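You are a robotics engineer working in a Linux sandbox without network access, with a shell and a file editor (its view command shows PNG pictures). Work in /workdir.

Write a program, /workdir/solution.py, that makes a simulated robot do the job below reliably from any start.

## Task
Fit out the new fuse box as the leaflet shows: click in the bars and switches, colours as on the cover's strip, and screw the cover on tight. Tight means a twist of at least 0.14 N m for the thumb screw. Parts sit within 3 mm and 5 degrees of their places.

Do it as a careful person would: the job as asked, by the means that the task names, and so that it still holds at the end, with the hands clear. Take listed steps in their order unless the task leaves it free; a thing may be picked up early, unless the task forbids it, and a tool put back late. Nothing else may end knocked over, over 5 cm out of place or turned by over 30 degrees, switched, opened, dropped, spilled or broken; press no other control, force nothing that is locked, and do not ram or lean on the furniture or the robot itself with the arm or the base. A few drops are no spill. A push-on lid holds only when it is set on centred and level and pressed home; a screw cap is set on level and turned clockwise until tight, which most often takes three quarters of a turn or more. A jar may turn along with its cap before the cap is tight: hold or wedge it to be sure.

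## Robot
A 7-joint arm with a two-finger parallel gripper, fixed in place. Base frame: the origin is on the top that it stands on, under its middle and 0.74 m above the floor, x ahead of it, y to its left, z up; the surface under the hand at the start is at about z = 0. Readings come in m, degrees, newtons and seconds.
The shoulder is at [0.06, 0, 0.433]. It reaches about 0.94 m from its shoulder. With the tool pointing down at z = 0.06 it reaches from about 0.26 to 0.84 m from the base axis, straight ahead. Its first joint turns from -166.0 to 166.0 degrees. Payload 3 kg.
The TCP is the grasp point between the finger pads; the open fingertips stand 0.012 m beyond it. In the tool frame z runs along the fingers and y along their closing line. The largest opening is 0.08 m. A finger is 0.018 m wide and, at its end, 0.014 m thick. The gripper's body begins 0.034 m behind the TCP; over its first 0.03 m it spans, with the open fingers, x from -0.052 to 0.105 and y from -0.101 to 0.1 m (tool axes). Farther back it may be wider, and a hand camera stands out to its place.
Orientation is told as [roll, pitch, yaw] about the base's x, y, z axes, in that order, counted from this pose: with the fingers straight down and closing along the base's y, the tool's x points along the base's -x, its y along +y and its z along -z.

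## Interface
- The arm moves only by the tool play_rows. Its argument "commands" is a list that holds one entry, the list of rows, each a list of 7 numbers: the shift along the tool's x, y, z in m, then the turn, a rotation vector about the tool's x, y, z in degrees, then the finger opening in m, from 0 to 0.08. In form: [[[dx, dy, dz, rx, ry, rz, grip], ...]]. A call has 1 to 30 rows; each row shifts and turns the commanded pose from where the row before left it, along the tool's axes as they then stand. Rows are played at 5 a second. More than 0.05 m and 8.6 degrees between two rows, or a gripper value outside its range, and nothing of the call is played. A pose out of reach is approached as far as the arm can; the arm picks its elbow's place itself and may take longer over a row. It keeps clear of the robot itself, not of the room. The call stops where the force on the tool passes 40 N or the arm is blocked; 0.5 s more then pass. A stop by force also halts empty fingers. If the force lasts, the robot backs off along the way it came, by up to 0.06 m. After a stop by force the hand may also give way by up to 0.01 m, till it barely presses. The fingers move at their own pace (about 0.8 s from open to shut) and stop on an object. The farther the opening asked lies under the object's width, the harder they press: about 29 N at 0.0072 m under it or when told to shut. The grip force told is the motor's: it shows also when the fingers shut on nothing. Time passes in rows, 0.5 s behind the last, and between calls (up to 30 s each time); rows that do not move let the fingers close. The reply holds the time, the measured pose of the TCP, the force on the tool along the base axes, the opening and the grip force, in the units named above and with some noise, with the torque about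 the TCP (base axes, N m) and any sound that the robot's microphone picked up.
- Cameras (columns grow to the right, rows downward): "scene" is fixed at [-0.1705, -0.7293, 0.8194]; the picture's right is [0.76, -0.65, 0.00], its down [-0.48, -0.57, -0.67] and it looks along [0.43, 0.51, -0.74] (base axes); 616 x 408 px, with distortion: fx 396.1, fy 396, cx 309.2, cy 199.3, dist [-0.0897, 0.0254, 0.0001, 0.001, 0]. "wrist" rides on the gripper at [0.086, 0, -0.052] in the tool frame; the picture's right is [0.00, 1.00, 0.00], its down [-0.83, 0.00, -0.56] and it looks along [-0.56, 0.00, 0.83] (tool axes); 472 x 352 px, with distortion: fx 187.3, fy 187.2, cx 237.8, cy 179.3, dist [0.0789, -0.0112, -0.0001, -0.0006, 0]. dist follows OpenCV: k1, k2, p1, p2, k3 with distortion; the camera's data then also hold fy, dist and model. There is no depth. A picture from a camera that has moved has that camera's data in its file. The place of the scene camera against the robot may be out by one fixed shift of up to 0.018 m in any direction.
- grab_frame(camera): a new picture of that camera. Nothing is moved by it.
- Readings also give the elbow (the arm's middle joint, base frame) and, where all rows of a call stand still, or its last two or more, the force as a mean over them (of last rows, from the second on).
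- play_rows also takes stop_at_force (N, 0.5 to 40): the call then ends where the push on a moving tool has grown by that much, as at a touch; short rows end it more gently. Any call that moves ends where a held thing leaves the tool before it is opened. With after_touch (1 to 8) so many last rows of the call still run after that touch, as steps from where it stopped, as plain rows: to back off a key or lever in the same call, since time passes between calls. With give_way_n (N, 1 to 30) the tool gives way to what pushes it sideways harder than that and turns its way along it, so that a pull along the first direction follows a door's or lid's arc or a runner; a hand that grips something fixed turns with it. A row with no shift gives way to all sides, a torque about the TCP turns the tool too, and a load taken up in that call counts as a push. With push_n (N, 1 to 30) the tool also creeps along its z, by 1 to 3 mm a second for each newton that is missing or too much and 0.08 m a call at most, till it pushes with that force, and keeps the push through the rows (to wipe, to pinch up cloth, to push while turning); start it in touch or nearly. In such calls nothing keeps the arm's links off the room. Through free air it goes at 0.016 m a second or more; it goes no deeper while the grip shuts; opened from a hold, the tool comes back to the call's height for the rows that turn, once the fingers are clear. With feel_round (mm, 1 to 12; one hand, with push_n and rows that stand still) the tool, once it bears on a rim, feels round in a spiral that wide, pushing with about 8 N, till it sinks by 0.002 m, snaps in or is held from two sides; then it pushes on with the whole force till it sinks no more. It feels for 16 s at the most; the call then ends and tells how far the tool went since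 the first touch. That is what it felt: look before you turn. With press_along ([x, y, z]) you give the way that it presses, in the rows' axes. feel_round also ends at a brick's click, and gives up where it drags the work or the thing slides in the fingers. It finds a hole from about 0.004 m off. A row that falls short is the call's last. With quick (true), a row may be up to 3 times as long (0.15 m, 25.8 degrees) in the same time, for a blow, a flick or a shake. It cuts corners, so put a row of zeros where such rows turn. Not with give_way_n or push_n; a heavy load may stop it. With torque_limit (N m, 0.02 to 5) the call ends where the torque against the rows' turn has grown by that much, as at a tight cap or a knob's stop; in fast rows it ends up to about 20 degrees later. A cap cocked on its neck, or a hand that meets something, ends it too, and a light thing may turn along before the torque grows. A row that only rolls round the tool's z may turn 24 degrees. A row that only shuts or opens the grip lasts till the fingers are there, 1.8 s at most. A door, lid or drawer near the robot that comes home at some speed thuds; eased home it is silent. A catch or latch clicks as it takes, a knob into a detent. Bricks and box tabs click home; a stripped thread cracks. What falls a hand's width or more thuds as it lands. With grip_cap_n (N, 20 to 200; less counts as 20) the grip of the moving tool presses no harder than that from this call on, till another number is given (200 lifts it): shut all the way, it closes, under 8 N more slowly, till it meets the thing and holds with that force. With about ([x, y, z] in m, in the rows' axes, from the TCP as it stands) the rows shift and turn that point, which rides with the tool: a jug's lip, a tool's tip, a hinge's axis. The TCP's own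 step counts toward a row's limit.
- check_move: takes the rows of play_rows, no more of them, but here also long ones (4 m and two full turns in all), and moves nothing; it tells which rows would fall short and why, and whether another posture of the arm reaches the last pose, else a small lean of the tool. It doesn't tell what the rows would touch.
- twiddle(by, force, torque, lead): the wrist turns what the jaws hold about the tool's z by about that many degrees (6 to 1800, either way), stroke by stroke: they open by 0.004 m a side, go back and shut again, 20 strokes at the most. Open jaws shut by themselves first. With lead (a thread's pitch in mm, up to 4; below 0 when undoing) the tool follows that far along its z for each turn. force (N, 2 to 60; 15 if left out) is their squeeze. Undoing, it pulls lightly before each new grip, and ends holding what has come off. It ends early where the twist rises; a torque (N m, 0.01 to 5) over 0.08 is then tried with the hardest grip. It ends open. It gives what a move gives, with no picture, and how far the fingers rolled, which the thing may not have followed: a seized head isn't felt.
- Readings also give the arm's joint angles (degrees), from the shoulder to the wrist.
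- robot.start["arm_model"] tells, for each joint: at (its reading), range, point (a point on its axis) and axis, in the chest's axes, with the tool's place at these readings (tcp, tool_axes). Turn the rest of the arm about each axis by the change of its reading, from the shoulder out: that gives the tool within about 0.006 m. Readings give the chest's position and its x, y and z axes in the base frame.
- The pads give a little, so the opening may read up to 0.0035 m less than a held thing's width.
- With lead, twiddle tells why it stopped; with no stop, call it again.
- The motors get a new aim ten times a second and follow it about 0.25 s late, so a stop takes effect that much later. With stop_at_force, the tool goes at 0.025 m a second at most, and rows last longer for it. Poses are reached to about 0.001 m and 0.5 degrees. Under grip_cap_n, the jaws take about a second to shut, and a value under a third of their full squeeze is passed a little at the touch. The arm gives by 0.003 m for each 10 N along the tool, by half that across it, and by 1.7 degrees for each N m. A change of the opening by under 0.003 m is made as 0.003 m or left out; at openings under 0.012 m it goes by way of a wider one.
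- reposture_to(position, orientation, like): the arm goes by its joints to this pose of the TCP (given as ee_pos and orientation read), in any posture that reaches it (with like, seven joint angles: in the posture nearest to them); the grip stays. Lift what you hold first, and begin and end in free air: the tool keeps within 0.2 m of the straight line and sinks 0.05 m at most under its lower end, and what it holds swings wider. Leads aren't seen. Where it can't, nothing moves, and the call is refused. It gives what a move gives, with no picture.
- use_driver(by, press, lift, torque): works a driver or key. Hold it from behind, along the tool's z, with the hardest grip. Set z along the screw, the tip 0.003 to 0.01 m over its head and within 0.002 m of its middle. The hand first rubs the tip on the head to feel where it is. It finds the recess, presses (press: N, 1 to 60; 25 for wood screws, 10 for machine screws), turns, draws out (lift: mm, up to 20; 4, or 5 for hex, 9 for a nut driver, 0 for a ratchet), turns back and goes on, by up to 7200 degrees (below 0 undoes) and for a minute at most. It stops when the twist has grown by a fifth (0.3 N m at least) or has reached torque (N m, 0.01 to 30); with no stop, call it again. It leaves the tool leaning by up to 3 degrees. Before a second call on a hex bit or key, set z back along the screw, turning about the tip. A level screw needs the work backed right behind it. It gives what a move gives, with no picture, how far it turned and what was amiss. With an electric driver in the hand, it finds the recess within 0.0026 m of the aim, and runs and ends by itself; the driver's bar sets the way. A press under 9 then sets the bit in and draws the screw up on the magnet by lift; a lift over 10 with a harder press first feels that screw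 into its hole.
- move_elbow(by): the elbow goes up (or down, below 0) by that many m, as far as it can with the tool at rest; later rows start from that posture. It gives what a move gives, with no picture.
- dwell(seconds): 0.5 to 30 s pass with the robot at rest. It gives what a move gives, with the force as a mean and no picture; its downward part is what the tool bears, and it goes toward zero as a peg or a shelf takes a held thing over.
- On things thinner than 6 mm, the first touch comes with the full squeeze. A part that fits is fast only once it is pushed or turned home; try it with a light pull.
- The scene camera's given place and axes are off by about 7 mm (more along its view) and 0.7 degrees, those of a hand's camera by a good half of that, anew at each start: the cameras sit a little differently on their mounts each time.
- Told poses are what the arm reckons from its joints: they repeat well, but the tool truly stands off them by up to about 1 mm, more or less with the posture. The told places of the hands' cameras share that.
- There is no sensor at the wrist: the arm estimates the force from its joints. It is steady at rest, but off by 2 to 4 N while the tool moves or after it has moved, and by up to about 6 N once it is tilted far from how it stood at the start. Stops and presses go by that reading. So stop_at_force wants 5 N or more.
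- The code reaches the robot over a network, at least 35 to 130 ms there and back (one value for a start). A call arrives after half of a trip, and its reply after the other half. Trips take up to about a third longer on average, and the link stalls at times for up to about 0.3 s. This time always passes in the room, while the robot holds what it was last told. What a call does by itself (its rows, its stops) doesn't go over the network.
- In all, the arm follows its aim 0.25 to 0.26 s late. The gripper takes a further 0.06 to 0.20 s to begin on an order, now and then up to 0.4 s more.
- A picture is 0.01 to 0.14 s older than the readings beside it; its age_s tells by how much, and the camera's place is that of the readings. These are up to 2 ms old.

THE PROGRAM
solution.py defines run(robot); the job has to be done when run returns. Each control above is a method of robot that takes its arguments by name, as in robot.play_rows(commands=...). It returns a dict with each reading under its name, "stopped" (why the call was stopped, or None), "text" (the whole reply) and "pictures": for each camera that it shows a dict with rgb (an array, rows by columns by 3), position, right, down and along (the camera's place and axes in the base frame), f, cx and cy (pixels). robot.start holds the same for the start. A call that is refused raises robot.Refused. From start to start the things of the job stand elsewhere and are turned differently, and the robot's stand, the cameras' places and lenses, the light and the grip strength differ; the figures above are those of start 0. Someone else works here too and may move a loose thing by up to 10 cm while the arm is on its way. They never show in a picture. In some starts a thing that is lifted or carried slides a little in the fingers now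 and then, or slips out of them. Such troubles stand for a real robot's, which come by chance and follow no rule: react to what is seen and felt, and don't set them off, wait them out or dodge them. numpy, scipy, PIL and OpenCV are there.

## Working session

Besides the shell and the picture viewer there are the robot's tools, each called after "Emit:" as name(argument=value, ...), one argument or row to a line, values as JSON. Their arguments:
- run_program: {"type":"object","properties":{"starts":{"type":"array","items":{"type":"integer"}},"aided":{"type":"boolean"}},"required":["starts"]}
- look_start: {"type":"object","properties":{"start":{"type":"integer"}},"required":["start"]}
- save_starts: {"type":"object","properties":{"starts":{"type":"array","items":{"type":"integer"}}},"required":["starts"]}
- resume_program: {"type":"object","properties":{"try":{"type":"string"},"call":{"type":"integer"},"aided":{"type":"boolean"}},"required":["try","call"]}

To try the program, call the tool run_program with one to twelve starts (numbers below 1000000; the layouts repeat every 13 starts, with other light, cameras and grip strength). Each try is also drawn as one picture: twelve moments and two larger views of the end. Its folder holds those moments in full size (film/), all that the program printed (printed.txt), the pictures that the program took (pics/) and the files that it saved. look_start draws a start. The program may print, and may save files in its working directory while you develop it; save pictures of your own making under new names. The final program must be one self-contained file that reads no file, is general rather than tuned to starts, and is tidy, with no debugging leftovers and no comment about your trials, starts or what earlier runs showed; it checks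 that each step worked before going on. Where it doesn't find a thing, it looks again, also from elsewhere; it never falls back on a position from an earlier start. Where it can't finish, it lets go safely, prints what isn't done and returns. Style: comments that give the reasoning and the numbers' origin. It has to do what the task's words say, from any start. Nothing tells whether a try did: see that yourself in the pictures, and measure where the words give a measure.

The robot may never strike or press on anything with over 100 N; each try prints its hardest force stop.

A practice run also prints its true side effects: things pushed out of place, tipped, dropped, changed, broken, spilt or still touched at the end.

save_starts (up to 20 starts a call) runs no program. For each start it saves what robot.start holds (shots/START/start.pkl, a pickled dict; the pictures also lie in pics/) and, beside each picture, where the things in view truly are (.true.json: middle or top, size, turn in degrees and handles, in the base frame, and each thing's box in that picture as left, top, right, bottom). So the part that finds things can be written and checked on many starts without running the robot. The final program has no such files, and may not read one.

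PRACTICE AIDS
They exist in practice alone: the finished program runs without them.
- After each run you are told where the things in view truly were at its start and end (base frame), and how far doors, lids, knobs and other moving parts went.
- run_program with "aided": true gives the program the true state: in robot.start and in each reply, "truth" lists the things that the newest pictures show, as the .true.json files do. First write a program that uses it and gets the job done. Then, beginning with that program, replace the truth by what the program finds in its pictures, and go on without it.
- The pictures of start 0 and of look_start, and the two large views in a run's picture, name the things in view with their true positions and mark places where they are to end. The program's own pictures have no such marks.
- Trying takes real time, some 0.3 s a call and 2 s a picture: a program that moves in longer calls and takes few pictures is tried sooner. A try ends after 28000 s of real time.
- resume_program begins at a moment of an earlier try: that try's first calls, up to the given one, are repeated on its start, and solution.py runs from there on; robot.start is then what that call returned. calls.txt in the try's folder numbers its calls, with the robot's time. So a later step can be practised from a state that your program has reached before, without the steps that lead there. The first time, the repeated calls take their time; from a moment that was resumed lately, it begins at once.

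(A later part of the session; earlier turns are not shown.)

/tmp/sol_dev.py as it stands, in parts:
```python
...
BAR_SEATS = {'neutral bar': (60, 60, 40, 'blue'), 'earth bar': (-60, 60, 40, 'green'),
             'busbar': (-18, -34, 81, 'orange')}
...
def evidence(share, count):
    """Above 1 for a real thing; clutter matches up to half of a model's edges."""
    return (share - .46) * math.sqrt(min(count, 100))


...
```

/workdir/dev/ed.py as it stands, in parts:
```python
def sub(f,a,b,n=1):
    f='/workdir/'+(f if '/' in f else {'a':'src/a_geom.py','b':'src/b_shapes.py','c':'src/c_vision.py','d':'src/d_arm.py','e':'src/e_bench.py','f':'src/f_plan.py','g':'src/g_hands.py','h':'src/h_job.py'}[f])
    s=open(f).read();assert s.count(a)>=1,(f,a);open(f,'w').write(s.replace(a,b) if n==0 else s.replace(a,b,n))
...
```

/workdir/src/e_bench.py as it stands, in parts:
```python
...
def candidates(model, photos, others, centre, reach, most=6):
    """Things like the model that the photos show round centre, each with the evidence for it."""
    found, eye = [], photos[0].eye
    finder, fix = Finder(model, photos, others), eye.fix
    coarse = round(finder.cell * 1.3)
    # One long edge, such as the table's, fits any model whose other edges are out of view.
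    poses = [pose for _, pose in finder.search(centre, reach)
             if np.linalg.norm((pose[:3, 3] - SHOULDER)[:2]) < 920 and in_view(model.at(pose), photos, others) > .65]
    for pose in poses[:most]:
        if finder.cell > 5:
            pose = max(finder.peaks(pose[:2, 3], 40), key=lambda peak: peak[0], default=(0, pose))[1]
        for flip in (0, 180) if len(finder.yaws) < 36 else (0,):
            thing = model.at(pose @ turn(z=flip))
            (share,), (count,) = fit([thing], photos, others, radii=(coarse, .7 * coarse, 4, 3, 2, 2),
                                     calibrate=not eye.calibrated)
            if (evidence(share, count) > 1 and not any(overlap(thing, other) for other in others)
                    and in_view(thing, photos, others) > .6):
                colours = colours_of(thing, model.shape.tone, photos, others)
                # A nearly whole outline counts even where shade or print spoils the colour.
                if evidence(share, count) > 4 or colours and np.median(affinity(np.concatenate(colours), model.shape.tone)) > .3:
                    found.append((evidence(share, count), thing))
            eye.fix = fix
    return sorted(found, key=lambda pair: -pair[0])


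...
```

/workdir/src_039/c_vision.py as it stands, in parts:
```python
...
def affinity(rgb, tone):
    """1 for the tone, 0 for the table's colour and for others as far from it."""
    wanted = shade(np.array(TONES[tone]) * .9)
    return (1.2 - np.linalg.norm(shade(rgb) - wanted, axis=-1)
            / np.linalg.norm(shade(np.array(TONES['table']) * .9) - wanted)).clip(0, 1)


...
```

```bash
cd /workdir; cat src/h_job.py
```

```text
# ------------------------------------------------------------------ the job

# Heights in the box: a screw's tip when it rests on the thread, and the TCP that holds its knob all the way down.
SCREW_REST, KNOB_Z = 68.5, 98.0
# The task asks for 0.14 N m; the rest is a margin for the arm's estimate.
TIGHT = .2, .16


class Job(Worker):
    """The leaflet's steps."""

    def __init__(self, robot):
        super().__init__(robot)
        self.slots, self.done = [], []
        # The strokes made on each screw, and how often a switch has not clicked into a slot of some colour.
        self.strokes, self.misfits = collections.Counter(), collections.Counter()

    def persist(self, action, tries=14):
        """Repeat an action until it reports success; each trouble leaves the hand empty and clear."""
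        reason = 'it did not come out right'
        for _ in range(tries):
            try:
                self.let_go()
                # The search for one thing may show that another has gone.
                for thing in self.bench.things * 2:
                    if thing.lost:
                        self.find_again(thing)
                if action():
                    return
            except (Trouble, self.arm.robot.Refused) as trouble:
                reason = str(trouble)
        raise Stuck(reason)

    def one(self, name):
        self.complete([name])
        if not self.bench.named(name):
            raise Trouble(f'the {name} is nowhere to be seen')
        return self.bench.named(name)[0]

    # ---------------------------------------------------------- getting ready

    def read_cover(self):
        cover = self.one('cover')
        # Two sides, since glare can wash the colours out.
        photos = [photo for spin in (0, 90) if (photo := self.look_at(carry(cover.pose, (0, STRIP_Y, COVER_TOP)), spin, 220))]
        cover.lost = not (photos and self.bench.refresh(cover, photos))
        self.slots = None if cover.lost else read_strip(cover, photos, self.bench.but(cover))
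        return bool(self.slots)

    def make_way(self, thing, seat, keep_out=(), insist=True):
        """Move a part out of keep_out, to where it can be picked up for its seat."""
        bench = self.bench
        loose = [other for other in bench.named(*BAR_SEATS, NARROW, WIDE) if other is not thing and not other.lost]
        fixed = bench.but(thing, *loose)
        if thing.name == 'cover':
            return self.shift_cover(thing, seat, keep_out, fixed, loose)
        if self.set_aside(thing, seat, keep_out):
            return None
        # A part that is hemmed in needs its neighbours moved first.
        for (grip, *_), _ in carries(thing, seat, fixed, keep_out, self.table, bench.tall) if insist else ():
            space = hand(thing.pose @ grip.pose @ grip.skew, grip.opening)
            for other in loose:
                if room(space, [other]) < 6:
                    self.make_way(other, bench.box.pose @ usual_seat(other), [*keep_out, *space], False)
            return self.make_way(thing, seat, keep_out, False)
        self.nudge(thing)
        raise Trouble(f'there is no way to move the {thing.name} to a free spot')

    def shift_cover(self, cover, seat, keep_out, fixed, loose):
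        """Slide the cover to where its handle is within reach, or carry it there, if need be after a short slide."""
        def merit(grips):
            def rate(pose):
                moved = cover.at(pose)
                return max(leeway(moved, grip, fixed) for grip in grips) if room([moved], keep_out, 16) > 15 else 0
            return rate

        handles = [grip for grip in fitting_grips(cover) if seat_leeway(cover, grip, seat, self.bench.tall) > 0]
        sides = [grip for grip in pinches(cover, 3) if abs(grip.pose[0, 3]) < 100]
        if not (handles and self.slide(cover, merit(handles), fixed, loose, keep_out) or self.set_aside(cover, seat, keep_out)
                or self.slide(cover, merit(sides), fixed, loose, keep_out) and self.set_aside(cover, seat, keep_out)):
            self.nudge(cover)
            raise Trouble('there is no room to move the cover')

    def slide(self, thing, merit, fixed, loose, keep_out=()):
        for legs, in_the_way in slides(thing, merit, fixed, loose, self.table):
            path = sweep(thing, legs)
            goal = (path[-1] if thing.name == 'box' else keep_out[-1] if keep_out else self.bench.box).pose
            for other in in_the_way:
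                if room([other], path, 13) < 12:
                    self.make_way(other, goal @ usual_seat(other), [*path, *keep_out])
            ends = thing.middle + np.cumsum(legs, 0)
            for end in ends:
                self.drag(thing, (end - thing.middle) * (1, 1, 0))
            return True
        return False

    def place_box(self):
        """Close to its base the arm can't hold its fingers straight down, so the box may have to be drawn out."""
        bench = self.bench
        merit, loose = box_merit(bench.box.pose, bench.tall), bench.named(*BAR_SEATS, NARROW, WIDE, 'cover')
        if merit < 7 and self.slide(bench.box, lambda pose: box_merit(pose, bench.tall) - max(merit + 4, 0),
                                    bench.but(bench.box, *loose), loose):
            return False
        if merit < 0:
            raise Trouble('there is no room to slide the box')
        return True

    # ---------------------------------------------------------- fitting

    def fetch(self, things, seat, suits=lambda thing: True):
        """Pick up the handiest of these parts. False if one had to be moved first."""
        bench = self.bench
        place = bench.box.pose @ seat
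        model = MODELS[things[0].name]
        if max(seat_leeway(model, grip, place, bench.tall) for grip in fitting_grips(model)) < 0:
            self.place_box()
            return False
        # One that has fallen into the box would be in the others' way.
        things = [thing for thing in things if gap(thing, bench.box) < 3] or things
        options = [(direct_grips(thing, place, bench.but(thing), bench.tall), thing) for thing in things]
        grips, thing = max(options, key=lambda pair: (pair[0][0][0] if pair[0] else 0) - gap(pair[1], bench.box, 900) / 100)
        if self.grasp(thing, (grip for _, grip in grips),
                      lambda grip: [raised(thing.pose @ grip.pose, grip.width, thing.at(inverse(grip.pose)))],
                      lambda: suits(thing)):
            return True
        self.make_way(thing, place)
        return False

    def tool_for(self, seat, x=0.0, y=0.0, z=0.0):
        """The tool's pose that has the held part this far from its seat."""
        return self.bench.box.pose @ shift(x, y, z) @ seat @ self.grip.pose

    def measure(self):
        """Measure the held part and the box in one photo, so that the camera's own errors cancel."""
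        photo, box = self.photo(), self.bench.box
        self.measure_hold(photo)
        if not self.bench.refresh(box, [photo]):
            box.lost = True
            self.rise()
            self.find_again(box)
            return False
        return True

    def bring(self, seat, x, z):
        """Carry the held part over the box and lower it to x and z from its seat."""
        def as_planned():
            return (self.measure() and apart(near, self.tool_for(seat, x, z=z))[1] < 12
                    and room(hand(self.tool_for(seat), self.grip.width), [self.bench.box], 1) > .3)

        for _ in range(4):
            near = self.tool_for(seat, x, z=z)
            if not self.travel(raised(near, self.grip.width, self.load), then=[self.tool_for(seat)]):
                break
            if as_planned():
                near = self.tool_for(seat, x, z=z)
                self.move(raised(near, self.grip.width, self.load))
                if self.feel_to(near) and as_planned():
                    return
        raise Trouble(f'the {self.held.name} does not get to its place')

    def push_home(self, forces, **options):
        """Press with growing force until the part clicks."""
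        heard = ''
        for force in forces:
            self.arm.press(force, **options)
            options, heard = {}, heard + self.arm.heard
            # A click can jolt the arm into a stop by force, after which it backs off; then it presses once more.
            if 'snap' in heard and 'limit' not in str(self.arm.reply['stopped']):
                break
        # The arm bends a little under the load, so a part may slip home only as that ends.
        self.arm.press(2, 3)
        self.check_hold()
        return 'snap' in heard + self.arm.heard

    def sits(self, switch, seat):
        """Whether a photo shows the top of a switch that has been let go within 3 mm of where it belongs."""
        photo, box, top = self.photo(), self.bench.box, (0, 0, switch.shape.high[2])
        self.bench.refresh(box, [photo])
        switch.pose = home = box.pose @ seat
        fit([switch], [photo], self.bench.but(switch), (.5, 2, 2, 4, .5, .5), (12, 8, 5, 3, 2, 2), frame=home)
        return np.linalg.norm(carry(switch.pose, top) - carry(home, top)) < 3

    def leave(self, seat):
        """Let go of a fitted part. If a switch then stands askew, the open fingers press on its two shoulders."""
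        thing, tool = self.held, self.arm.aim
        self.release(FITTING[thing.name][2])
        if thing.name in (NARROW, WIDE) and not self.sits(thing, seat):
            self.touch(tool)
            self.push_home((10, 20, 28))
            self.rise(CLEAR_Z + 15)
            if not self.sits(thing, seat):
                raise Trouble(f'the {thing.name} does not stay on the rail')
        self.bench.join(thing, seat)

    def fit_bar(self, name):
        seat = bar_seat(name)
        if not self.fetch([self.one(name)], seat):
            return False
        # The clips stand 6 mm over the floor and leave 0.6 mm all round.
        for _ in range(3):
            self.bring(seat, 0, 8)
            self.move(self.tool_for(seat, z=7))
            self.arm.settle(self.tool_for(seat, z=7))
            if self.push_home((8, 18, 26, 30), feel_round=2):
                self.leave(seat)
                return True
        raise Trouble(f'the {name} does not click in')

    def switches_for(self, slot):
        """The loose switches of a slot's colour; all are matched to all open slots at once."""
        loose, slots = self.bench.named(NARROW, WIDE), [other for other in self.slots if other not in self.done]
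        costs = [[hue_cost(thing.colours, colour) + .3 * self.misfits[thing, colour] + 9 * ((thing.name == WIDE) != (modules == 2))
                  for colour, modules, _ in slots] for thing in loose]
        return [loose[a] for a, b in zip(*linear_sum_assignment(np.reshape(costs, (-1, len(slots)))))
                if slots[b][0] == slot[0] and costs[a][b] < 9]

    def fit_switch(self, slot):
        colour, _, x = slot
        if not self.switches_for(slot):
            self.complete([NARROW, WIDE])
        if not self.switches_for(slot):
            raise Trouble(f'no {colour} switch is to be seen')
        seat = shift(x, 0, ON_RAIL)
        if not self.fetch(self.switches_for(slot), seat, lambda thing: thing in self.switches_for(slot)):
            return False
        # Each switch comes down 2 mm clear of the last and moves up to it just over the rail; the last one does so
        # over the rail's end stop, which stands 18 mm above the seat. The row has 0.3 mm of play per switch.
        height = 22 if x < -90 else 9
        for extra in (.2, -.7, 1):
            self.bring(seat, -2, 23)
            self.feel_to(self.tool_for(seat, -2, z=height))
            self.move(self.tool_for(seat, extra, z=height), 1.0)
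            self.feel_to(self.tool_for(seat, extra, z=7))
            if self.push_home((10, 18, 26, 30, 30)):
                self.leave(seat)
                self.done.append(slot)
                return True
        self.misfits[self.held, colour] += 1
        raise Trouble(f'the {colour} switch does not click in')

    def fit_cover(self):
        seat = shift(z=RIM)
        if not self.fetch([self.one('cover')], seat):
            return False
        # The window meets the switches' noses 16 mm over the seat, with 1 mm of play all round.
        self.bring(seat, 0, 21)
        for x, y in ((0, 0), (0, 1), (0, -1), (1, 0), (-1, 0)):
            self.move(self.tool_for(seat, x, y, 19))
            self.arm.settle(self.tool_for(seat, x, y, 19))
            self.feel_to(self.tool_for(seat, x, y, -1))
            if self.held.pose[2, 3] < RIM + 3:
                self.leave(seat)
                return True
        raise Trouble('the cover does not go down')

    def screw_tool(self, x):
        """Where each stroke on a screw begins. The fingers clear the switches only within 30 degrees of the box's y axis."""
        box = self.bench.box.pose
        yaw = max((0, 180), key=lambda yaw: min(ease(box @ tool_pose(x, 0, z, yaw + end)) for end in (-30, 30) for z in (KNOB_Z, 150)))
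        return box @ tool_pose(x, 0, KNOB_Z, yaw + 30)

    def fit_screw(self, x):
        bench, seat = self.bench, shift(x, 0, SCREW_REST)
        if not self.fetch(bench.named(SCREW), seat):
            return False

        def merit(seat):
            placed = self.held.at(bench.box.pose @ seat)
            return (min(leeway(placed, self.grip._replace(opening=FITTING[SCREW][2]), [bench.box, *bench.tall]), 10)
                    - abs(to_polar(self.tool_for(seat))[5] - to_polar(self.screw_tool(x))[5]) / 100)

        seat = max((seat @ turn(z=yaw) for yaw in range(0, 360, 15)), key=merit)
        for _ in range(3):
            self.bring(seat, 0, 15)
            self.move(self.tool_for(seat, z=13))
            self.arm.settle(self.tool_for(seat, z=13))
            self.arm.press(5, feel_round=3)
            self.check_hold()
            # The tip goes 10 mm down through the cover before it meets the thread.
            if self.held.pose[2, 3] < SCREW_REST + 4:
                self.leave(seat)
                return True
        raise Trouble('the screw does not go into its hole')

    def tighten(self, x):
        arm, box = self.arm, self.bench.box
        if not self.travel(raised(self.screw_tool(x), 32), 32):
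            raise Trouble('the screw is out of reach')
        box.lost = not self.bench.refresh(box, [self.photo()])
        if box.lost or not (self.move(raised(self.screw_tool(x), 32)) and self.feel_to(self.screw_tool(x))):
            return False
        # Six turns of 0.8 mm bring a screw home. Most of that needs no feel, and plain rows are quicker.
        while self.strokes[x] < 27:
            self.strokes[x] += 3
            arm.spin(60, 3)
            arm.go(self.screw_tool(x))
        tight = slipped = 0
        for _ in range(40):
            # The fingers slip at about 0.22 N m, weak ones sooner; then less is asked.
            arm.twiddle(by=60, force=40, torque=TIGHT[slipped > 1], lead=.8)
            if arm.width < 27:
                raise Trouble('the screw is not between the fingers')
            reached = 'torque asked' in str(arm.reply['stopped'])
            tight, slipped = tight + reached, slipped + (not reached and arm.reply.get('strokes', 1) > 1)
            # The arm's estimate of the twist is rough, so it has to show twice.
            if tight > 1:
                return True
            arm.go(self.screw_tool(x))
        raise Trouble('the screw does not get tight')

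    def steps(self):
        yield 'finding the kit', self.survey
        yield 'reading the cover', self.read_cover
        yield 'bringing the box within reach', self.place_box
        for name in BAR_SEATS:
            yield f'the {name}', functools.partial(self.fit_bar, name)
        # The leaflet has the wide switches first, then the row from their end on.
        for slot in sorted(self.slots, key=lambda slot: (-slot[1], -slot[2])):
            yield f'the {slot[0]} switch', functools.partial(self.fit_switch, slot)
        yield 'the cover', self.fit_cover
        for x in (-POST_X, POST_X):
            yield 'a thumb screw', functools.partial(self.fit_screw, x)
            yield 'tightening a thumb screw', functools.partial(self.tighten, x)


def run(robot):
    job = Job(robot)
    try:
        for step, action in job.steps():
            job.persist(action)
    except Stuck as trouble:
        print(f'Not done: {step} and all after it, because {trouble}.')
    finally:
        # However it has gone, the hand ends empty and well clear of the work.
        with contextlib.suppress(Trouble, robot.Refused):
            job.let_go()
            job.rise(2 * CLEAR_Z)
```

```bash
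cd /workdir; cat > dev/e_.py <<'EOF'
from ed import *
sub('e',"""                # A nearly whole outline counts even where shade or print spoils the colour.
                if evidence(share, count) > 4 or colours and np.median(affinity(np.concatenate(colours), model.shape.tone)) > .3:
""","""                likeness = np.median(affinity(np.concatenate(colours), model.shape.tone)) if colours else 0
                # Any rail or leg has the outline of a long part, so its colour has to be plainer. A nearly
                # whole outline counts even where shade or print spoils the colour.
                if evidence(share, count) > 4 or likeness > (.5 if model.name in BAR_SEATS else .3):
""")
EOF
(cd dev; python e_.py); grep -n "^BAR_SEATS" -A3 src/*.py; grep -n "def affinity" -A22 src/c_vision.py; cat dev/drops.py
```

```text
src/b_shapes.py:146:BAR_SEATS = {'neutral bar': (60, 60, 40, 'blue'), 'earth bar': (-60, 60, 40, 'green'),
src/b_shapes.py-147-             'busbar': (-18, -34, 81, 'orange')}
src/b_shapes.py-148-
src/b_shapes.py-149-
217:def affinity(rgb, tone):
218-    """1 for the tone, 0 for the table's colour and for others as far from it."""
219-    wanted = shade(np.array(TONES[tone]) * .9)
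220-    return (1.2 - np.linalg.norm(shade(rgb) - wanted, axis=-1)
221-            / np.linalg.norm(shade(np.array(TONES['table']) * .9) - wanted)).clip(0, 1)
222-
223-
224-def colours_of(thing, tone, photos, others):
225-    """The colours that each photo shows where the thing should have this tone."""
226-    steps = np.arange(-thing.shape.radius, thing.shape.radius, max(1.5, thing.shape.radius / 30))
227-    found = []
228-    for photo in photos:
229-        origin = photo.pose[:3, 3]
230-        right = unit(np.cross(thing.middle - origin, photo.pose[:3, 1]))
231-        points = thing.middle + steps[:, None, None] * unit(np.cross(thing.middle - origin, right)) + steps[:, None] * right
232-        pixels = photo.project(points)
233-        inside = photo.inside(pixels)
234-        if inside.any():
235-            _, colour, _, which = render(origin, unit(points[inside] - origin), [thing, photo.fingers, *others])
236-            chosen = (which == 0) & (abs(unit(colour) - unit(np.array(TONES[tone]))).max(1) < 1e-4)
237-            if chosen.sum() > 8:
238-                found.append(photo.sample(pixels)[inside][chosen])
239-    return found

# ---- forced drops (dev) ----
import glob,random
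_RNG=random.Random(DROP_SEED);_ARM=[None]
_g0=Job.grasp
def _g1(self,thing,*a,**k):
    _ARM[0]=None;r=_g0(self,thing,*a,**k)
    if r and thing.name not in('box','cover') and thing.name.split()[-1] in DROP_KINDS and _RNG.random()<(DROP_P if not getattr(thing,'dropped',0) else .1):
        _ARM[0]=3 if _RNG.random()<DROP_EARLY else _RNG.randint(4,DROP_LATE)
    return r
Job.grasp=_g1
_ga=_Spy.__getattr__
def _gb(s,n):
    f=_ga(s,n);j=_J[0]
    if n!='play_rows' or not j or not j.held or _ARM[0] is None: return f
    def g(**k):
        rows=k['commands'][0]
        if len(k)>1: _ARM[0]=None;return f(**k)
        if _ARM[0]>=len(rows) and j.arm.pose[2,3]<300 and not(len(rows)>2 and rows[-1][2]>.004): _ARM[0]-=len(rows);return f(**k)
        r=max(0,min(_ARM[0],len(rows)-3)-1);_ARM[0]=None;w=min(.08,j.arm.width/1000+.014);j.held.dropped=1
        rows=[x[:6]+[w if i>=r else x[6]] for i,x in enumerate(rows[:r+3])]+[[0]*6+[w]]*2+[[0]*7]*5
        rep=dict(f(commands=[rows[:30]]));rep['stopped']='dropped';log('DROP',j.held.name,np.array(rep['ee_pos'])*1000,'box frame',carry(inverse(j.bench.box.pose),np.array(rep['ee_pos'])*1000));_LAST[0]=(j.held,np.array(rep['ee_pos'])*1000);return rep
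    return g
_Spy.__getattr__=_gb
_LAST=[None]
_pp=Job.persist
def _pq(self,action,*a):
    nm=getattr(getattr(action,'func',action),'__name__','')
    if nm in SKIP_STEPS: return
    try: _pp(self,action,*a)
    except Stuck as t:
        log('GAVE UP',t);print('gave up',_N[0],t);_ARM[0]=None
        if self.held: self.release(self.grip.opening)
        if _LAST[0]:
            th,at=_LAST[0];at=at*(1,1,0)+(0,0,30)
            for spin in (0,60,150):
                with contextlib.suppress(Trouble): self.look_at(at,spin,240)
            log('TRUTH',[(x['name'],x.get('centre'),x.get('yaw'),x.get('tilt'),x.get('foot_top_z')) for x in _TRUTH[0] if x['name'].split()[-1][-4:]==th.name[-4:] or th.name==WIDE and x['name'] in('mains isolator','trip unit')])
            if th in self.bench.things: self.bench.things.remove(th);self.bench.wanted[th.name]-=1
            _LAST[0]=None
        if nm=='fit_switch': self.done.append(action.args[0])
        if nm=='fit_screw' or any(t.lost for t in self.bench.things): raise
Job.persist=_pq
_fa=Job.find_again
def _fa2(self,th):
    r=_fa(self,th)
    d=sorted((round(float(np.linalg.norm(np.array(x['centre'])*1000-th.middle))),x['name'],x.get('tilt')) for x in _TRUTH[0] if 'centre' in x)
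    log('NEAREST TRUTH',d[:1]);return r
Job.find_again=_fa2
_TRUTH=[[]]
_ph=Job.photo
def _ph2(self):
    r=self.arm.robot.grab_frame(camera='wrist');_TRUTH[0]=r.get('truth') or []
    if isinstance(_TRUTH[0],dict): _TRUTH[0]=_TRUTH[0].get('things') or _TRUTH[0].get('wrist') or []
    return Photo(r['pictures']['wrist'],self.eye,self.arm.pose[:3,3],self.arm.width)
Job.photo=_ph2
_sv=Job.survey
def _sv2(self):
    for f in sorted(glob.glob('/workdir/runs/0[2-9][0-9]_*/s00.pkl'))[::-1]:
        s0=pickle.load(open(f,'rb'))
        if np.abs(s0['mount']-self.eye.mount).max()<1e-6 and glob.glob(f[:-7]+'s02.pkl') and f[-20:]!='' and pickle.load(open(f[:-7]+'s01.pkl','rb'))['call']>20:
            s=pickle.load(open(f[:-7]+'s01.pkl','rb'));_restore(self,s);log('cached',f);_RNG.seed(f[-12:]+str(DROP_SEED));return True
    return _sv(self)
Job.survey=_sv2
```

```bash
cd /workdir; cat src/f_plan.py; cat src/d_arm.py
```

```text
# ------------------------------------------------------------------ planning

# The tool's pose in the thing's frame, the thing's width there, and the opening to come with.
# A light part turns square to the jaws as they shut, so they may come askew: by so much, in the tool's frame.
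Grip = collections.namedtuple('Grip', 'pose width opening skew', defaults=[np.eye(4)])
# The toggles of fitted switches and the stand's plate reach up to 100. Long ways are gone higher still,
# since a part that swings in the fingers hangs lower than is known.
CLEAR_Z, TRAVEL_Z = 115.0, 135.0
BARS = ('neutral bar', 'earth bar')

# How each part is held to be fitted: TCP, width, and the opening at which it is let go in the box.
# A switch is held by its nose, a little to its free side, so that the fingers pass the last one's nose.
# The busbar's body lies too near the rail for a finger, so it is held by its middle pin.
FITTING = {**dict.fromkeys((NARROW, WIDE), ((-2.5, 0, 58), 45, 54)), **dict.fromkeys(BARS, ((0, 0, 24), 12, 15)),
           'busbar': ((0, 0, 29), 1.2, 5), 'cover': ((0, HANDLE_Y, 47), 10, 15), SCREW: ((0, 0, 32), 21.4, 28)}
# All pairs of faces by which a thing can be moved: their middle, the turn that takes y to their normal, their distance.
X, Y, Z = turn(z=90), np.eye(4), turn(x=90)
PINCHES = {
    **{name: [(0, 0, 56, Y, 45), (0, 33, 22, Z, 44)] + [(0, y, z, X, width) for y, z in ((0, 50), (0, 30), (-25, 28), (25, 28))]
       for name, width in ((NARROW, 17.7), (WIDE, 35.7))},
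    **dict.fromkeys(BARS, [pinch for x in (0, -32, 32) for pinch in ((x, 0, 10, Y, 12), (x, 0, 14.5, Z, 29))] + [(0, 0, 33, X, 74)]),
    'busbar': [pinch for x in (0, -36, 36, -72, 72) for pinch in ((x, 0, 10, Y, 12), (x, 0, 11.5, Z, 23))]
    + [(x, 0, 23, Y, 1.2) for x in range(-54, 55, MODULE)],
    SCREW: [(0, 0, z, turn(z=yaw), width) for z, width in ((24, 21.4), (6, 5), (-3, 5)) for yaw in range(0, 180, 30)]
    + [(0, 0, 14.5, Z, 29)],
    'cover': [(x, HANDLE_Y, 43, Y, 10) for x in (0, -35, 35)] + [(x, 54.2, 28, Y, 61.6) for x in (0, -70, 70)]
    + [(x, y, 28, X, 41) for x in (-129.5, 129.5) for y in (-11, 11)],
    'box': [(x, y, 38, Y, 3) for x in range(-120, 121, 30) for y in (-83.5, 83.5)]
    + [(x, 0, 69, normal, 15.6) for x in (-POST_X, POST_X) for normal in (X, Y)]}


def hand(tool, opening):
    return [Thing('fingers', finger_shape(round(opening)), tool), Thing('palm', PALM, tool)]


def wrist_room(tool, others, enough):
    """The wrist's clearance from what is high enough to meet it. It lies 88 to the shoulder's side of the hand."""
    x, y, _ = carry(inverse(tool), SHOULDER)
    wrist = Thing('wrist', WRIST, tool @ turn(z=math.degrees(math.atan2(y, x))) @ shift(88, 0, -207) @ turn(x=90))
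    return room([wrist], [other for other in others if other.name in ('leaflet', 'wall')], enough)


def fitting_grips(thing):
    if thing.name == SCREW and thing.pose[2, 2] < .9:
        # A fallen screw is taken with the hand leaning over its knob; it goes in with a lean of up to 47 degrees.
        return list(backed_off(thing, [grip for grip in pinches(thing, 52) if grip.pose[2, 2] < -.68 and grip.pose[2, 3] > 20]))
    point, width, least = FITTING[thing.name]
    ways = itertools.product(range(0, 360, 30), (0, 20, -20)) if thing.name == SCREW else ((0, 0), (180, 0))
    return [Grip(tool_pose(*point, *way), width, opening) for way in ways for opening in (width + 16, least)]


def pinches(thing, steepest=35):
    """All grips from above, leaning about the closing line by up to so many degrees."""
    grips = [Grip(shift(*point) @ normal @ tool_pose(0, 0, 0, 0, lean) @ turn(z=flip), width, min(width + 14, 80))
             for *point, normal, width in PINCHES[thing.name] if abs((thing.pose @ normal)[2, 1]) < .45
             for lean in range(-180, 180, 5) for flip in (0, 180)]
    return [grip for grip in grips if -(thing.pose @ grip.pose)[2, 2] > math.cos(math.radians(steepest))]


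def skewed(thing, grips):
    """The grips with the jaws turned by up to 36 degrees about the vertical, or tipped by 12."""
    for grip in grips:
        up = (thing.pose @ grip.pose)[2, :3]
        for skew in (*np.outer((18, -18, 36, -36), up), *np.cross((12 * up, -12 * up), (0, 1, 0))):
            yield grip._replace(skew=turn(*skew), opening=min(grip.opening + 8, 80))


def backed_off(thing, grips, *postures):
    """The grips, each moved along the fingers, or up, as far as the thing itself and the table require."""
    def bites(grip):
        # Both pads have to reach at least 3 mm on to the thing.
        x, y, z = carry(inverse(grip.pose), thing.shape.points).T
        between = y[(abs(x) < 8) & (z < 9) & (abs(y) < grip.opening / 2)]
        return len(between) and np.ptp(between) > grip.width - 2

    for grip in grips:
        down = -(thing.pose @ grip.pose)[2, :3]
        for back, up in ((0, 0), (2, 0), (4, 0), (0, 4), (6, 0), (8, 0), (0, 8), (12, 0), (0, 11)):
            offset = shift(*-down * up) @ shift(z=-back)
            moved = grip._replace(pose=grip.pose @ offset, skew=inverse(offset) @ grip.skew @ offset)
            tools = [thing.pose @ moved.pose @ moved.skew] + [one.pose @ moved.pose for one in postures]
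            if all(lowest(hand(tool, grip.opening)) > 1.5 for tool in tools) and room(hand(tools[0], grip.opening), [thing], 3) > 1.5:
                if bites(moved):
                    yield moved
                break


def raised(tool, opening, load=None, height=CLEAR_Z):
    """The tool's pose lifted until hand and load (given in the tool's frame) clear all that lies on the bench.

    Near the base the elbow can't fold enough for that, so there the hand also leans its wrist
    outward, about the lowest point, which then still comes straight down."""
    def bottom(pose):
        return lowest(hand(pose, opening) + ([load.at(pose @ load.pose)] if load else []))

    pivot, axis = shift(*tool[:2, 3], bottom(tool)), unit(np.cross((0, 0, 1), tool[:3, 3] - SHOULDER))
    for lean in range(0, 21, 2):
        pose = pivot @ turn(*axis * lean) @ inverse(pivot) @ tool
        pose = shift(z=max(0, height - bottom(pose))) @ pose
        if elbow_and_wrist(pose)[0] > FOLDED + 6:
            break
    return pose


def above(thing, tool, opening):
    """The same for the empty hand over a thing that may stand taller."""
    return raised(tool, opening, height=max(thing.bounds[1][2] + 8, CLEAR_Z))


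def leeway(thing, grip, others, lifted=True):
    """With how much to spare (about mm, up to 20) the hand gets down to this grip and up again."""
    tool, load = thing.pose @ grip.pose @ grip.skew, thing.at(inverse(grip.pose)) if lifted else None
    top = raised(tool, grip.opening, load)
    spare = -1 if any(max(apart(tool, snag)) < 11 for snag in thing.snags) else min(ease(tool), 3 * reach_left(top), 20)
    if spare > 0:
        fingers, palm = hand(tool, grip.opening)
        # The arm keeps its hand some 25 mm from its own stand.
        spare = min(spare, 4 * room([fingers], others, 5), 10 * lowest([fingers, palm]), 2 * (room([palm], others, 12) - 2),
                    gap(palm, STAND, 45) - 25, 2 * wrist_room(tool, others, 10))
    if spare > 0 and lifted:
        # Nothing under the stand's plate can be lifted.
        spare = min(spare, 2 * room([thing.at(shift(z=z) @ thing.pose) for z in (30, 65)], [STAND], 12) - 4)
    return spare


def seat_leeway(thing, grip, seat, tall):
    """The same at the thing's seat. A screw goes in at any turn that has the fingers within 30 degrees of the box's y axis."""
    turns = yaw_of(grip.pose @ FINGERS_DOWN) + np.array((-30, 0, 30, 150, 180, 210)) if thing.name == SCREW else (0,)
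    return max(leeway(thing.at(seat @ turn(z=-yaw)), grip, tall) for yaw in turns)


def seat_grips(thing, seat, tall):
    """The grips by which a part that lies like this can be fitted, each with its leeway at the seat."""
    rated = [(4 * seat_leeway(thing, grip, seat, tall), grip) for grip in fitting_grips(thing)
             if thing.pose[2, 2] > .96 or thing.name == SCREW]
    return [pair for pair in rated if pair[0] > 3]


def direct_grips(thing, seat, others, tall):
    """Those of them that also have room where the part lies, the roomiest first."""
    def merit(spare, grip):
        tool = thing.pose @ grip.pose
        return spare + grip.opening / 10 - 100 * (1 + tool[2, 2]) + ease(tool) / 1000

    rated = [(min(spare, leeway(thing, grip, others)), grip) for spare, grip in seat_grips(thing, seat, tall)]
    return sorted((pair for pair in rated if pair[0] > 3), key=lambda pair: -merit(*pair))


def route(start, goal, opening, load, tall):
    """The way from start to goal, clear of the stand and the leaflet, or None. It is a list of legs, each a list of poses.

    A long way has three: up and out, round, in and down. Between them there is room to untwist the arm."""
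    first, last = raised(start, opening, load), raised(goal, opening, load)
    least_reach = min(0, reach_left(first) - 1)

    def clear(tool, margin=4):
        parts = hand(tool, opening) + ([load.at(tool @ load.pose)] if load else [])
        return (reach_left(tool) > least_reach and lowest(parts) > CLEAR_Z - 4 and room(parts, tall, margin + 2) > margin
                and wrist_room(tool, tall, 2) > 0)

    # Repeated poses keep the lagging arm from cutting the corners.
    up, down = straight(start, first) + [first], [last] + straight(last, goal)
    if max(apart(first, last)) < 25 and clear(last):
        return [up + arc(first, last) + down]
    ends = [to_polar(off_mast(raised(end, opening, load, TRAVEL_Z))) for end in (start, goal)]
    # Inside a radius of 420 the wrist is almost straight, so the turning is done farther out if there is room.
    for rise, radii in itertools.product((0, 80, 160), ((420, 720), (420, 420), (360, 360), (320, 320))):
        out, over = (from_polar([end[0], np.clip(end[1], *radii), max(ends[0][2], ends[1][2]) + rise, *end[3:]]) for end in ends)
        legs = [arc(first, out), arc(out, over), arc(over, last)]
        if clear(out, 20) and clear(over, 20) and all(map(clear, itertools.chain(*legs))):
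            return [up + legs[0], legs[1], legs[2] + down]
    return None


def free_spots(posture, near, yaws, others, table):
    """A resting thing moved to places on the table with room round it, the nearest first."""
    points = square_grid(near, 22, 30, 0).reshape(-1, 3)[:, :2]
    for point in points[np.argsort(np.linalg.norm(points - near[:2], axis=1))]:
        if 330 < np.linalg.norm(point - SHOULDER[:2]) < 720:
            for yaw in yaws:
                placed = posture.at(upright(*point, yaw) @ posture.pose)
                if table.bears(placed) and room([placed], others + table.taken, 16) > 15:
                    yield placed


def lean_of(grip, *postures):
    """-1 for a hand that points straight down in all these postures of the thing, 0 if it is level in one."""
    return max((one.pose @ grip.pose)[2, 2] for one in postures)


def rolling_grips(thing, posture, askew=False):
    """Grips that hold a part both as it lies and in this posture, were nothing else about."""
    grips = [grip for grip in pinches(thing, 52) if lean_of(grip, thing, posture) < -.6]
    return list(backed_off(thing, skewed(thing, grips) if askew else grips, posture))


def carrying_grips(thing, posture, others, askew):
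    """Those of them that have room where the part lies, the best first."""
    def awkwardness(spare, grip):
        # A part held far from its middle tends to swing.
        return (40 * lean_of(grip, thing, posture) - spare + np.linalg.norm(grip.pose[:3, 3] - thing.shape.middle) / 5
                + apart(grip.skew, np.eye(4))[1] / 3)

    rated = [(leeway(thing, grip, others), grip) for grip in rolling_grips(thing, posture, askew)]
    return [grip for spare, grip in sorted(rated, key=lambda pair: awkwardness(*pair)) if spare > 2]


def carries(thing, seat, others, keep_out, table, tall):
    """Ways to carry a part to a free spot from which it can be fitted: grips, and the part as set down.

    The hand can roll a fallen part by a quarter turn about its closing line. Where one roll doesn't stand it up, it is
    first rolled on to another face. Where the hand has no room to lean, the part is first moved to where it has."""
    def fits(posture):
        grips = sample([grip for _, grip in seat_grips(posture, seat, tall)], 16)
        return lambda placed: any(leeway(placed, grip, later) > 14 for grip in grips)

    def rolls(posture, targets):
        grips = [grip for target in targets for grip in rolling_grips(posture, target)]
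        return lambda placed: any(ease(placed.pose @ grip.pose) > 60 and leeway(placed, grip, others) > 12 for grip in grips)

    later, now, goals = others + list(keep_out), settled(thing), [thing.at(np.eye(4))]
    yaws = (0, 30, -30, 60, -60, 90, *(180, 150, -150, 120, -120, -90) * bool(thing.pose[2, 2] < .9))
    rests = [resting(thing, tumble) for tumble in RESTS[thing.name]]
    if thing.name == SCREW:
        # From its head the hand can't roll a screw on to its side, but past the point where it topples.
        goals = rests[:1]
        steps = [resting(thing, turn(y=115))] * bool(now.pose[2, 2] < -.9)
    else:
        steps = [] if rolling_grips(now, *goals) else [rest for rest in rests
                                                       if rolling_grips(now, rest) and rolling_grips(rest, *goals)]
    aims = [(goal, fits(goal)) for goal in goals] + [(step, rolls(step, goals)) for step in steps] + [(step, bool) for step in steps]
    if steps or now.pose[2, 2] < .9 and thing.name != SCREW:
        aims.append((now, rolls(now, steps or goals)))
    for askew, (posture, suits) in itertools.product((False, True), aims):
        grips = carrying_grips(thing, posture, others, askew)[:12]
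        spots = free_spots(posture, thing.middle, yaw_of(seat) + np.array(yaws), later, table)
        ways = (([grip for grip in grips if leeway(placed, grip._replace(skew=np.eye(4)), others) > 5], placed)
                for placed in itertools.islice(spots, 3000 if grips else 0) if suits(placed))
        # A few ways, not next in line, in case the arm refuses the first.
        yield from itertools.islice((way for way in ways if way[0]), 0, 15, 7)


def nudges(thing, others, table):
    """Ways to draw a part out of a corner with the shut fingertips pressed on its top: their poses, and the slide.

    Short slides to where the part can be gripped in many ways come first, then those that gain the most room."""
    points = carry(thing.pose, thing.shape.points)
    # The cover has its window in the middle, so it is pressed on either side of that.
    spots = carry(thing.pose, np.array([(0, 54, 0), (0, HANDLE_Y, 0)])) if thing.name == 'cover' else [thing.middle]
    tops = [shift(*spot[:2], points[np.linalg.norm((points - spot)[:, :2], axis=1) < 20, 2].max() + 14) for spot in spots]
    presses = [Grip(inverse(thing.pose) @ top @ tool_pose(0, 0, 0, yaw, lean), 0, 0)
               for lean in (0, 15, -15, 30) for top in tops for yaw in range(0, 360, 15)]
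    presses = sample([press for press in presses if leeway(thing, press, others, False) > 2], 12)
    grips, ways = sample(rolling_grips(thing, settled(thing)), 20), []
    # What it touches already may guide it.
    margins = {other: min(3, gap(thing, other) - 4) for other in others}
    for heading in range(0, 360, 10):
        usable = presses
        for length in range(20, 241, 20):
            leg = turn(z=heading)[:3, 0] * length
            moved = thing.at(shift(*leg) @ thing.pose)
            if not table.bears(moved, 0) or any(gap(moved, other, 4) < margin for other, margin in margins.items()):
                break
            if not (usable := [press for press in usable if leeway(moved, press, others, False) > 2]):
                break
            free = np.mean([leeway(moved, grip, others) > 12 for grip in grips])
            ways.append((400 * free + 2 * room([moved], others) - length / 4, usable, leg))
            if free > .4:
                break
    for _, usable, leg in sorted(ways, key=lambda way: -way[0])[:3]:
        yield from ((thing.pose @ press.pose, leg) for press in usable[:3])


def sweep(thing, legs):
    """The thing at steps along a slide."""
    ends = np.cumsum(legs, 0)
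    return [thing.at(shift(*end - leg * share) @ thing.pose) for leg, end in zip(legs, ends) for share in (.75, .5, .25, 0)]


def drag_grips(thing, leg, others, table):
    """Grips to slide a thing by. A pull through its middle, from the leading side, doesn't turn it."""
    def awkwardness(grip):
        tool = thing.pose @ grip.pose
        lever = tool[:3, 3] - thing.middle
        return abs(np.cross(lever, unit(leg))[2]) - .3 * lever @ unit(leg) + 100 * (1 + tool[2, 2]) - min(ease(tool), 60) / 4

    for grip in backed_off(thing, sorted(pinches(thing), key=awkwardness)):
        before, after = (table.overhang(hand(shift(*way) @ thing.pose @ grip.pose, 0)[:1]) for way in (0 * leg, leg))
        if after <= max(before, 60) and all(leeway(moved, grip, others, False) > 2 for moved in (thing, *sweep(thing, [leg])[::-2])):
            yield grip


def slides(thing, merit, fixed, loose, table):
    """Ways to slide a large thing over the table, the best first: one or two legs, and the parts in their way."""
    step = 20 * thing.pose[:3, :2] * [[1], [1], [0]]
    # Keep 25 mm from what has to stay and 12 mm from other parts, or at least come no nearer.
    margins = {other: min(25 if other in fixed else 12, gap(thing, other) - 1) for other in fixed + loose}

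    @functools.cache
    def meets(cell):
        moved = thing.at(shift(*step @ cell) @ thing.pose)
        return {other for other, margin in margins.items() if gap(moved, other, margin + 1) < margin}

    ways = []
    for goal in itertools.product(range(-11, 12), repeat=2):
        moved = thing.at(shift(*step @ goal) @ thing.pose)
        if table.bears(moved) and meets(goal).isdisjoint(fixed) and (worth := merit(moved.pose)) > 0:
            for via in {(0, 0), (goal[0], 0), (0, goal[1])}:
                cells = np.r_[np.linspace((0, 0), via, 12), np.linspace(via, goal, 12)].round().astype(int)
                met = set().union(*(meets(tuple(cell)) for cell in cells))
                legs = [step @ leg for leg in (via, np.subtract(goal, via)) if np.any(leg)]
                if legs and met.isdisjoint(fixed):
                    bother = sum(6 if other.name in (NARROW, WIDE) else 2 for other in met)
                    ways.append((worth - bother - sum(2 + .03 * np.linalg.norm(leg) for leg in legs), legs, met))
    for _, legs, met in sorted(ways, key=lambda way: -way[0])[:25]:
        starts = [thing, sweep(thing, legs)[3]]
        staying = [other for other in fixed + loose if other not in met]
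        if all(next(drag_grips(start, leg, staying, table), None) for start, leg in zip(starts, legs)):
            yield legs, sorted(met, key=lambda other: -other.shape.radius)


def bar_seat(name):
    return shift(*BAR_SEATS[name][:2], FLOOR)


# The places in the box that bound all the work on it.
KEY_SEATS = [*((name, bar_seat(name)) for name in BAR_SEATS), *((NARROW, shift(x, 0, ON_RAIL)) for x in (0, -99, 99)),
             ('cover', shift(z=RIM)), *((SCREW, shift(x, 0, POST_TOP)) for x in (-POST_X, POST_X))]


def usual_seat(thing):
    return next(seat for name, seat in KEY_SEATS if name == thing.name.replace(WIDE, NARROW))


def box_merit(pose, tall):
    """How well the upright hand reaches all over a box at this pose. Parts hover with the TCP up to 120 high."""
    worst = 16
    for name, seat in KEY_SEATS:
        point, _, opening = FITTING[name]
        tool = max((pose @ seat @ tool_pose(*point, yaw) for yaw in (0, 180)), key=ease)
        worst = min(worst, ease(tool), ease(shift(z=120 - tool[2, 3]) @ tool))
        if worst > 0:
            worst = min(worst, 4 * (room(hand(tool, opening), tall, 14) - 4))
    return worst


# ------------------------------------------------------------------ the arm

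FINGERS_DOWN = turn(y=180)
SHOULDER = np.array([60.0, 0.0, 433.0])
# From the shoulder to the wrist at the two ends of the elbow's range.
FOLDED, STRETCHED = 212.0, 710.0


class Trouble(Exception):
    """A step did not work as planned."""


class Stuck(Exception):
    """Trying again would not help."""


def tool_pose(x, y, z, yaw, lean=0.0):
    """Fingers down, turned by yaw; a lean above 0 swings the camera's side of the hand up."""
    return upright(x, y, yaw, z) @ turn(y=lean) @ FINGERS_DOWN


def to_polar(pose):
    """A tool pose as seen from the first joint: azimuth, radius, height, tilt (2 numbers), spin.

    The spin is about the last joint's angle, negated, which runs from -119 to 209 degrees."""
    x, y, z = pose[:3, 3] - SHOULDER * (1, 1, 0)
    azimuth = math.degrees(math.atan2(y, x))
    local = turn(z=-azimuth) @ pose @ FINGERS_DOWN
    axis = np.cross((0, 0, 1), local[:3, 2])
    tilt = unit(axis) * math.degrees(math.atan2(np.linalg.norm(axis), local[2, 2]))
    return np.array([azimuth, math.hypot(x, y), z, tilt[0], tilt[1], wrap(yaw_of(turn(*-tilt) @ local), 45)])


def from_polar(polar):
    azimuth, radius, z, tilt_x, tilt_y, spin = polar
    return (shift(*SHOULDER[:2]) @ turn(z=azimuth) @ shift(radius, 0, z) @ turn(tilt_x, tilt_y)
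            @ turn(z=spin) @ FINGERS_DOWN)


def elbow_and_wrist(pose):
    """With the elbow on top: the distance from the shoulder to the wrist, and the wrist's bend in degrees.

    In the arm's model the wrist's centre lies 207 behind the TCP and 88 to the shoulder's side, the
    elbow is 327 from the shoulder and 393 from the wrist, and the forearm's axis is 12 degrees off that line."""
    wrist = carry(pose, (0, 0, -206.8)) - SHOULDER
    along = wrist @ pose[:3, 2]
    aside = math.sqrt(max(wrist @ wrist - along ** 2, 0)) - 88.3
    span = math.hypot(along, aside)
    cosine = (392.8 ** 2 + span ** 2 - 326.6 ** 2) / (2 * 392.8 * span)
    return span, math.degrees(math.atan2(aside, along) - math.acos(max(-1, min(cosine, 1)))) - 12.1


def reach_left(pose):
    """How far inside the joints' ranges a tool pose lies (about mm; below 0: outside).

    The mast stands at an azimuth of 142 degrees, and the arm has to stay 12 short of it."""
    span, bend = elbow_and_wrist(pose)
    azimuth, *_, spin = to_polar(pose)
    return min(span - FOLDED, 2 * (STRETCHED - span), 3 * (bend + 33), 2 * (spin + 112), 2 * (202 - spin), 4 * (130 - azimuth))


def ease(pose):
    """The same for a pose to work in. A sideways tilt rolls the forearm, the more the straighter the wrist is."""
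    return min(reach_left(pose), 5 * (28 + .7 * max(elbow_and_wrist(pose)[1], 0) - abs(to_polar(pose)[3])))


def off_mast(pose):
    """The pose swung round the first joint to where the arm passes the mast at any height, with the elbow on top."""
    azimuth, *rest = to_polar(pose)
    return from_polar([min(azimuth, 112), *rest])


def straight(start, goal, step=45.0):
    distance, angle = apart(start, goal)
    count = max(1, math.ceil(distance / step), math.ceil(angle / 8))
    return [blend(start, goal, k / count) for k in range(1, count + 1)]


def arc(start, goal):
    """Poses from start to goal round the first joint, within the limits of a row (50 mm, 8.6 degrees)."""
    a, b = to_polar(start), to_polar(goal)
    for count in itertools.count(max(1, math.ceil(apart(start, goal)[1] / 8.3))):
        poses = [from_polar(a + (b - a) * k / count) for k in range(1, count)] + [goal]
        if (np.max([apart(p, q) for p, q in zip([start] + poses, poses)], 0) < (47, 8.3)).all():
            return poses


class Arm:
    """The robot's controls in terms of absolute tool poses in mm."""

    def __init__(self, robot):
        self.robot = robot
        self.read(robot.start)
        self.aim, self.grip = self.pose, self.width

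    def read(self, reply):
        self.reply = reply
        self.pose = shift(*np.array(reply['ee_pos']) * 1000)
        self.pose[:3, :3] = Rotation.from_euler('xyz', reply['orientation'], degrees=True).as_matrix()
        self.pose = self.pose @ FINGERS_DOWN
        self.width = min(max(reply['width'] * 1000, 0.0), 80.0)
        self.heard = str(reply.get('heard') or '')

    def rows(self, poses, start):
        steps = [twist(inverse(a) @ b) for a, b in zip([start] + poses, poses)]
        return [[*(float(v) for v in np.round(step[:3] / 1000, 6)),
                 *(float(v) for v in np.where(abs(step[3:]) > 1e-4, step[3:], 0)), self.grip / 1000] for step in steps]

    def play(self, poses, **options):
        """Go through the poses; tells whether the last one was reached."""
        heard = ''
        for first in range(0, len(poses), 30):
            part = poses[first:first + 30]
            self.read(self.robot.play_rows(commands=[self.rows(part, self.aim)], **options))
            self.heard = heard = heard + self.heard
            distance, angle = apart(part[-1], self.pose)
            # Half a degree of doubt about the tool's axes adds up to 1 % of the way.
            if self.reply['stopped'] or distance > 4 + apart(self.aim, part[-1])[0] / 100 or angle > 3:
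                self.aim = self.pose
                return False
            # Rows count from the commanded pose, on which the arm lands with up to 1 mm of scatter,
            # so a reading corrects the reckoned aim only in part.
            self.aim = blend(part[-1], self.pose, .25 if distance < 1.5 else .7)
        return True

    def can(self, poses):
        picked = poses[::-math.ceil(len(poses) / 30)][::-1]
        return 'fall short' not in self.robot.check_move(commands=[self.rows(picked, self.aim)])['text']

    def go(self, goal, step=45.0, **options):
        return self.play(straight(self.aim, goal, step), **options)

    def settle(self, goal):
        """The arm lands some 0.3 mm off, differently each time; go again until it is nearer than that."""
        for _ in range(4):
            if np.linalg.norm((self.pose - goal)[:2, 3]) < .3:
                break
            self.go(goal)

    def press(self, force, rows=8, slide=np.zeros(3), **options):
        """Creep straight down until the tool pushes with this force, and keep that up through a slide."""
        down = [float(v) for v in -self.aim[2, :3].round(4)]
        self.play([shift(*slide * k / rows) @ self.aim for k in range(1, rows + 1)], push_n=force, press_along=down, **options)
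        self.aim = self.pose

    @property
    def twisted(self):
        """How far the upper arm and the forearm are rolled; with the elbow on top, neither is."""
        return max(abs(self.reply['joint angles'][k]) for k in (2, 4))

    def untwist(self, tolerated=15):
        """Put the elbow back on top. Rows let the arm roll, and a rolled wrist flips over when it straightens.

        In steps of 40 degrees the tool strays by no more than 15 mm."""
        azimuth, *_, spin = to_polar(self.aim)
        angles = Rotation.from_matrix((self.aim @ FINGERS_DOWN)[:3, :3]).as_euler('xyz', degrees=True)
        before = math.inf if self.twisted > tolerated else 0
        while 15 < self.twisted < before - 10:
            before, like = self.twisted, np.array(self.reply['joint angles'])
            like[::2] += ((azimuth, 0, 0, -spin) - like[::2]) * min(1, 40 / before)
            with contextlib.suppress(self.robot.Refused):
                self.read(self.robot.reposture_to(position=(self.aim[:3, 3] / 1000).tolist(), orientation=angles.tolist(),
                                                  like=like.tolist()))

    def spin(self, angle, strokes):
        """Turn a knob clockwise: shut, roll, open and roll back, so many times."""
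        def rows(opening, roll):
            return [[0, 0, 0, 0, 0, step, opening / 1000] for step in (0, *[roll / 3] * 3, 0)]
        self.read(self.robot.play_rows(commands=[(rows(12, angle) + rows(self.grip, -angle)) * strokes]))
        self.aim = self.pose

    def twiddle(self, **options):
        self.read(self.robot.twiddle(**options))
        self.aim, self.grip = self.pose, self.width

    def open(self, opening):
        self.grip = float(opening)
        return self.play([self.aim])
```

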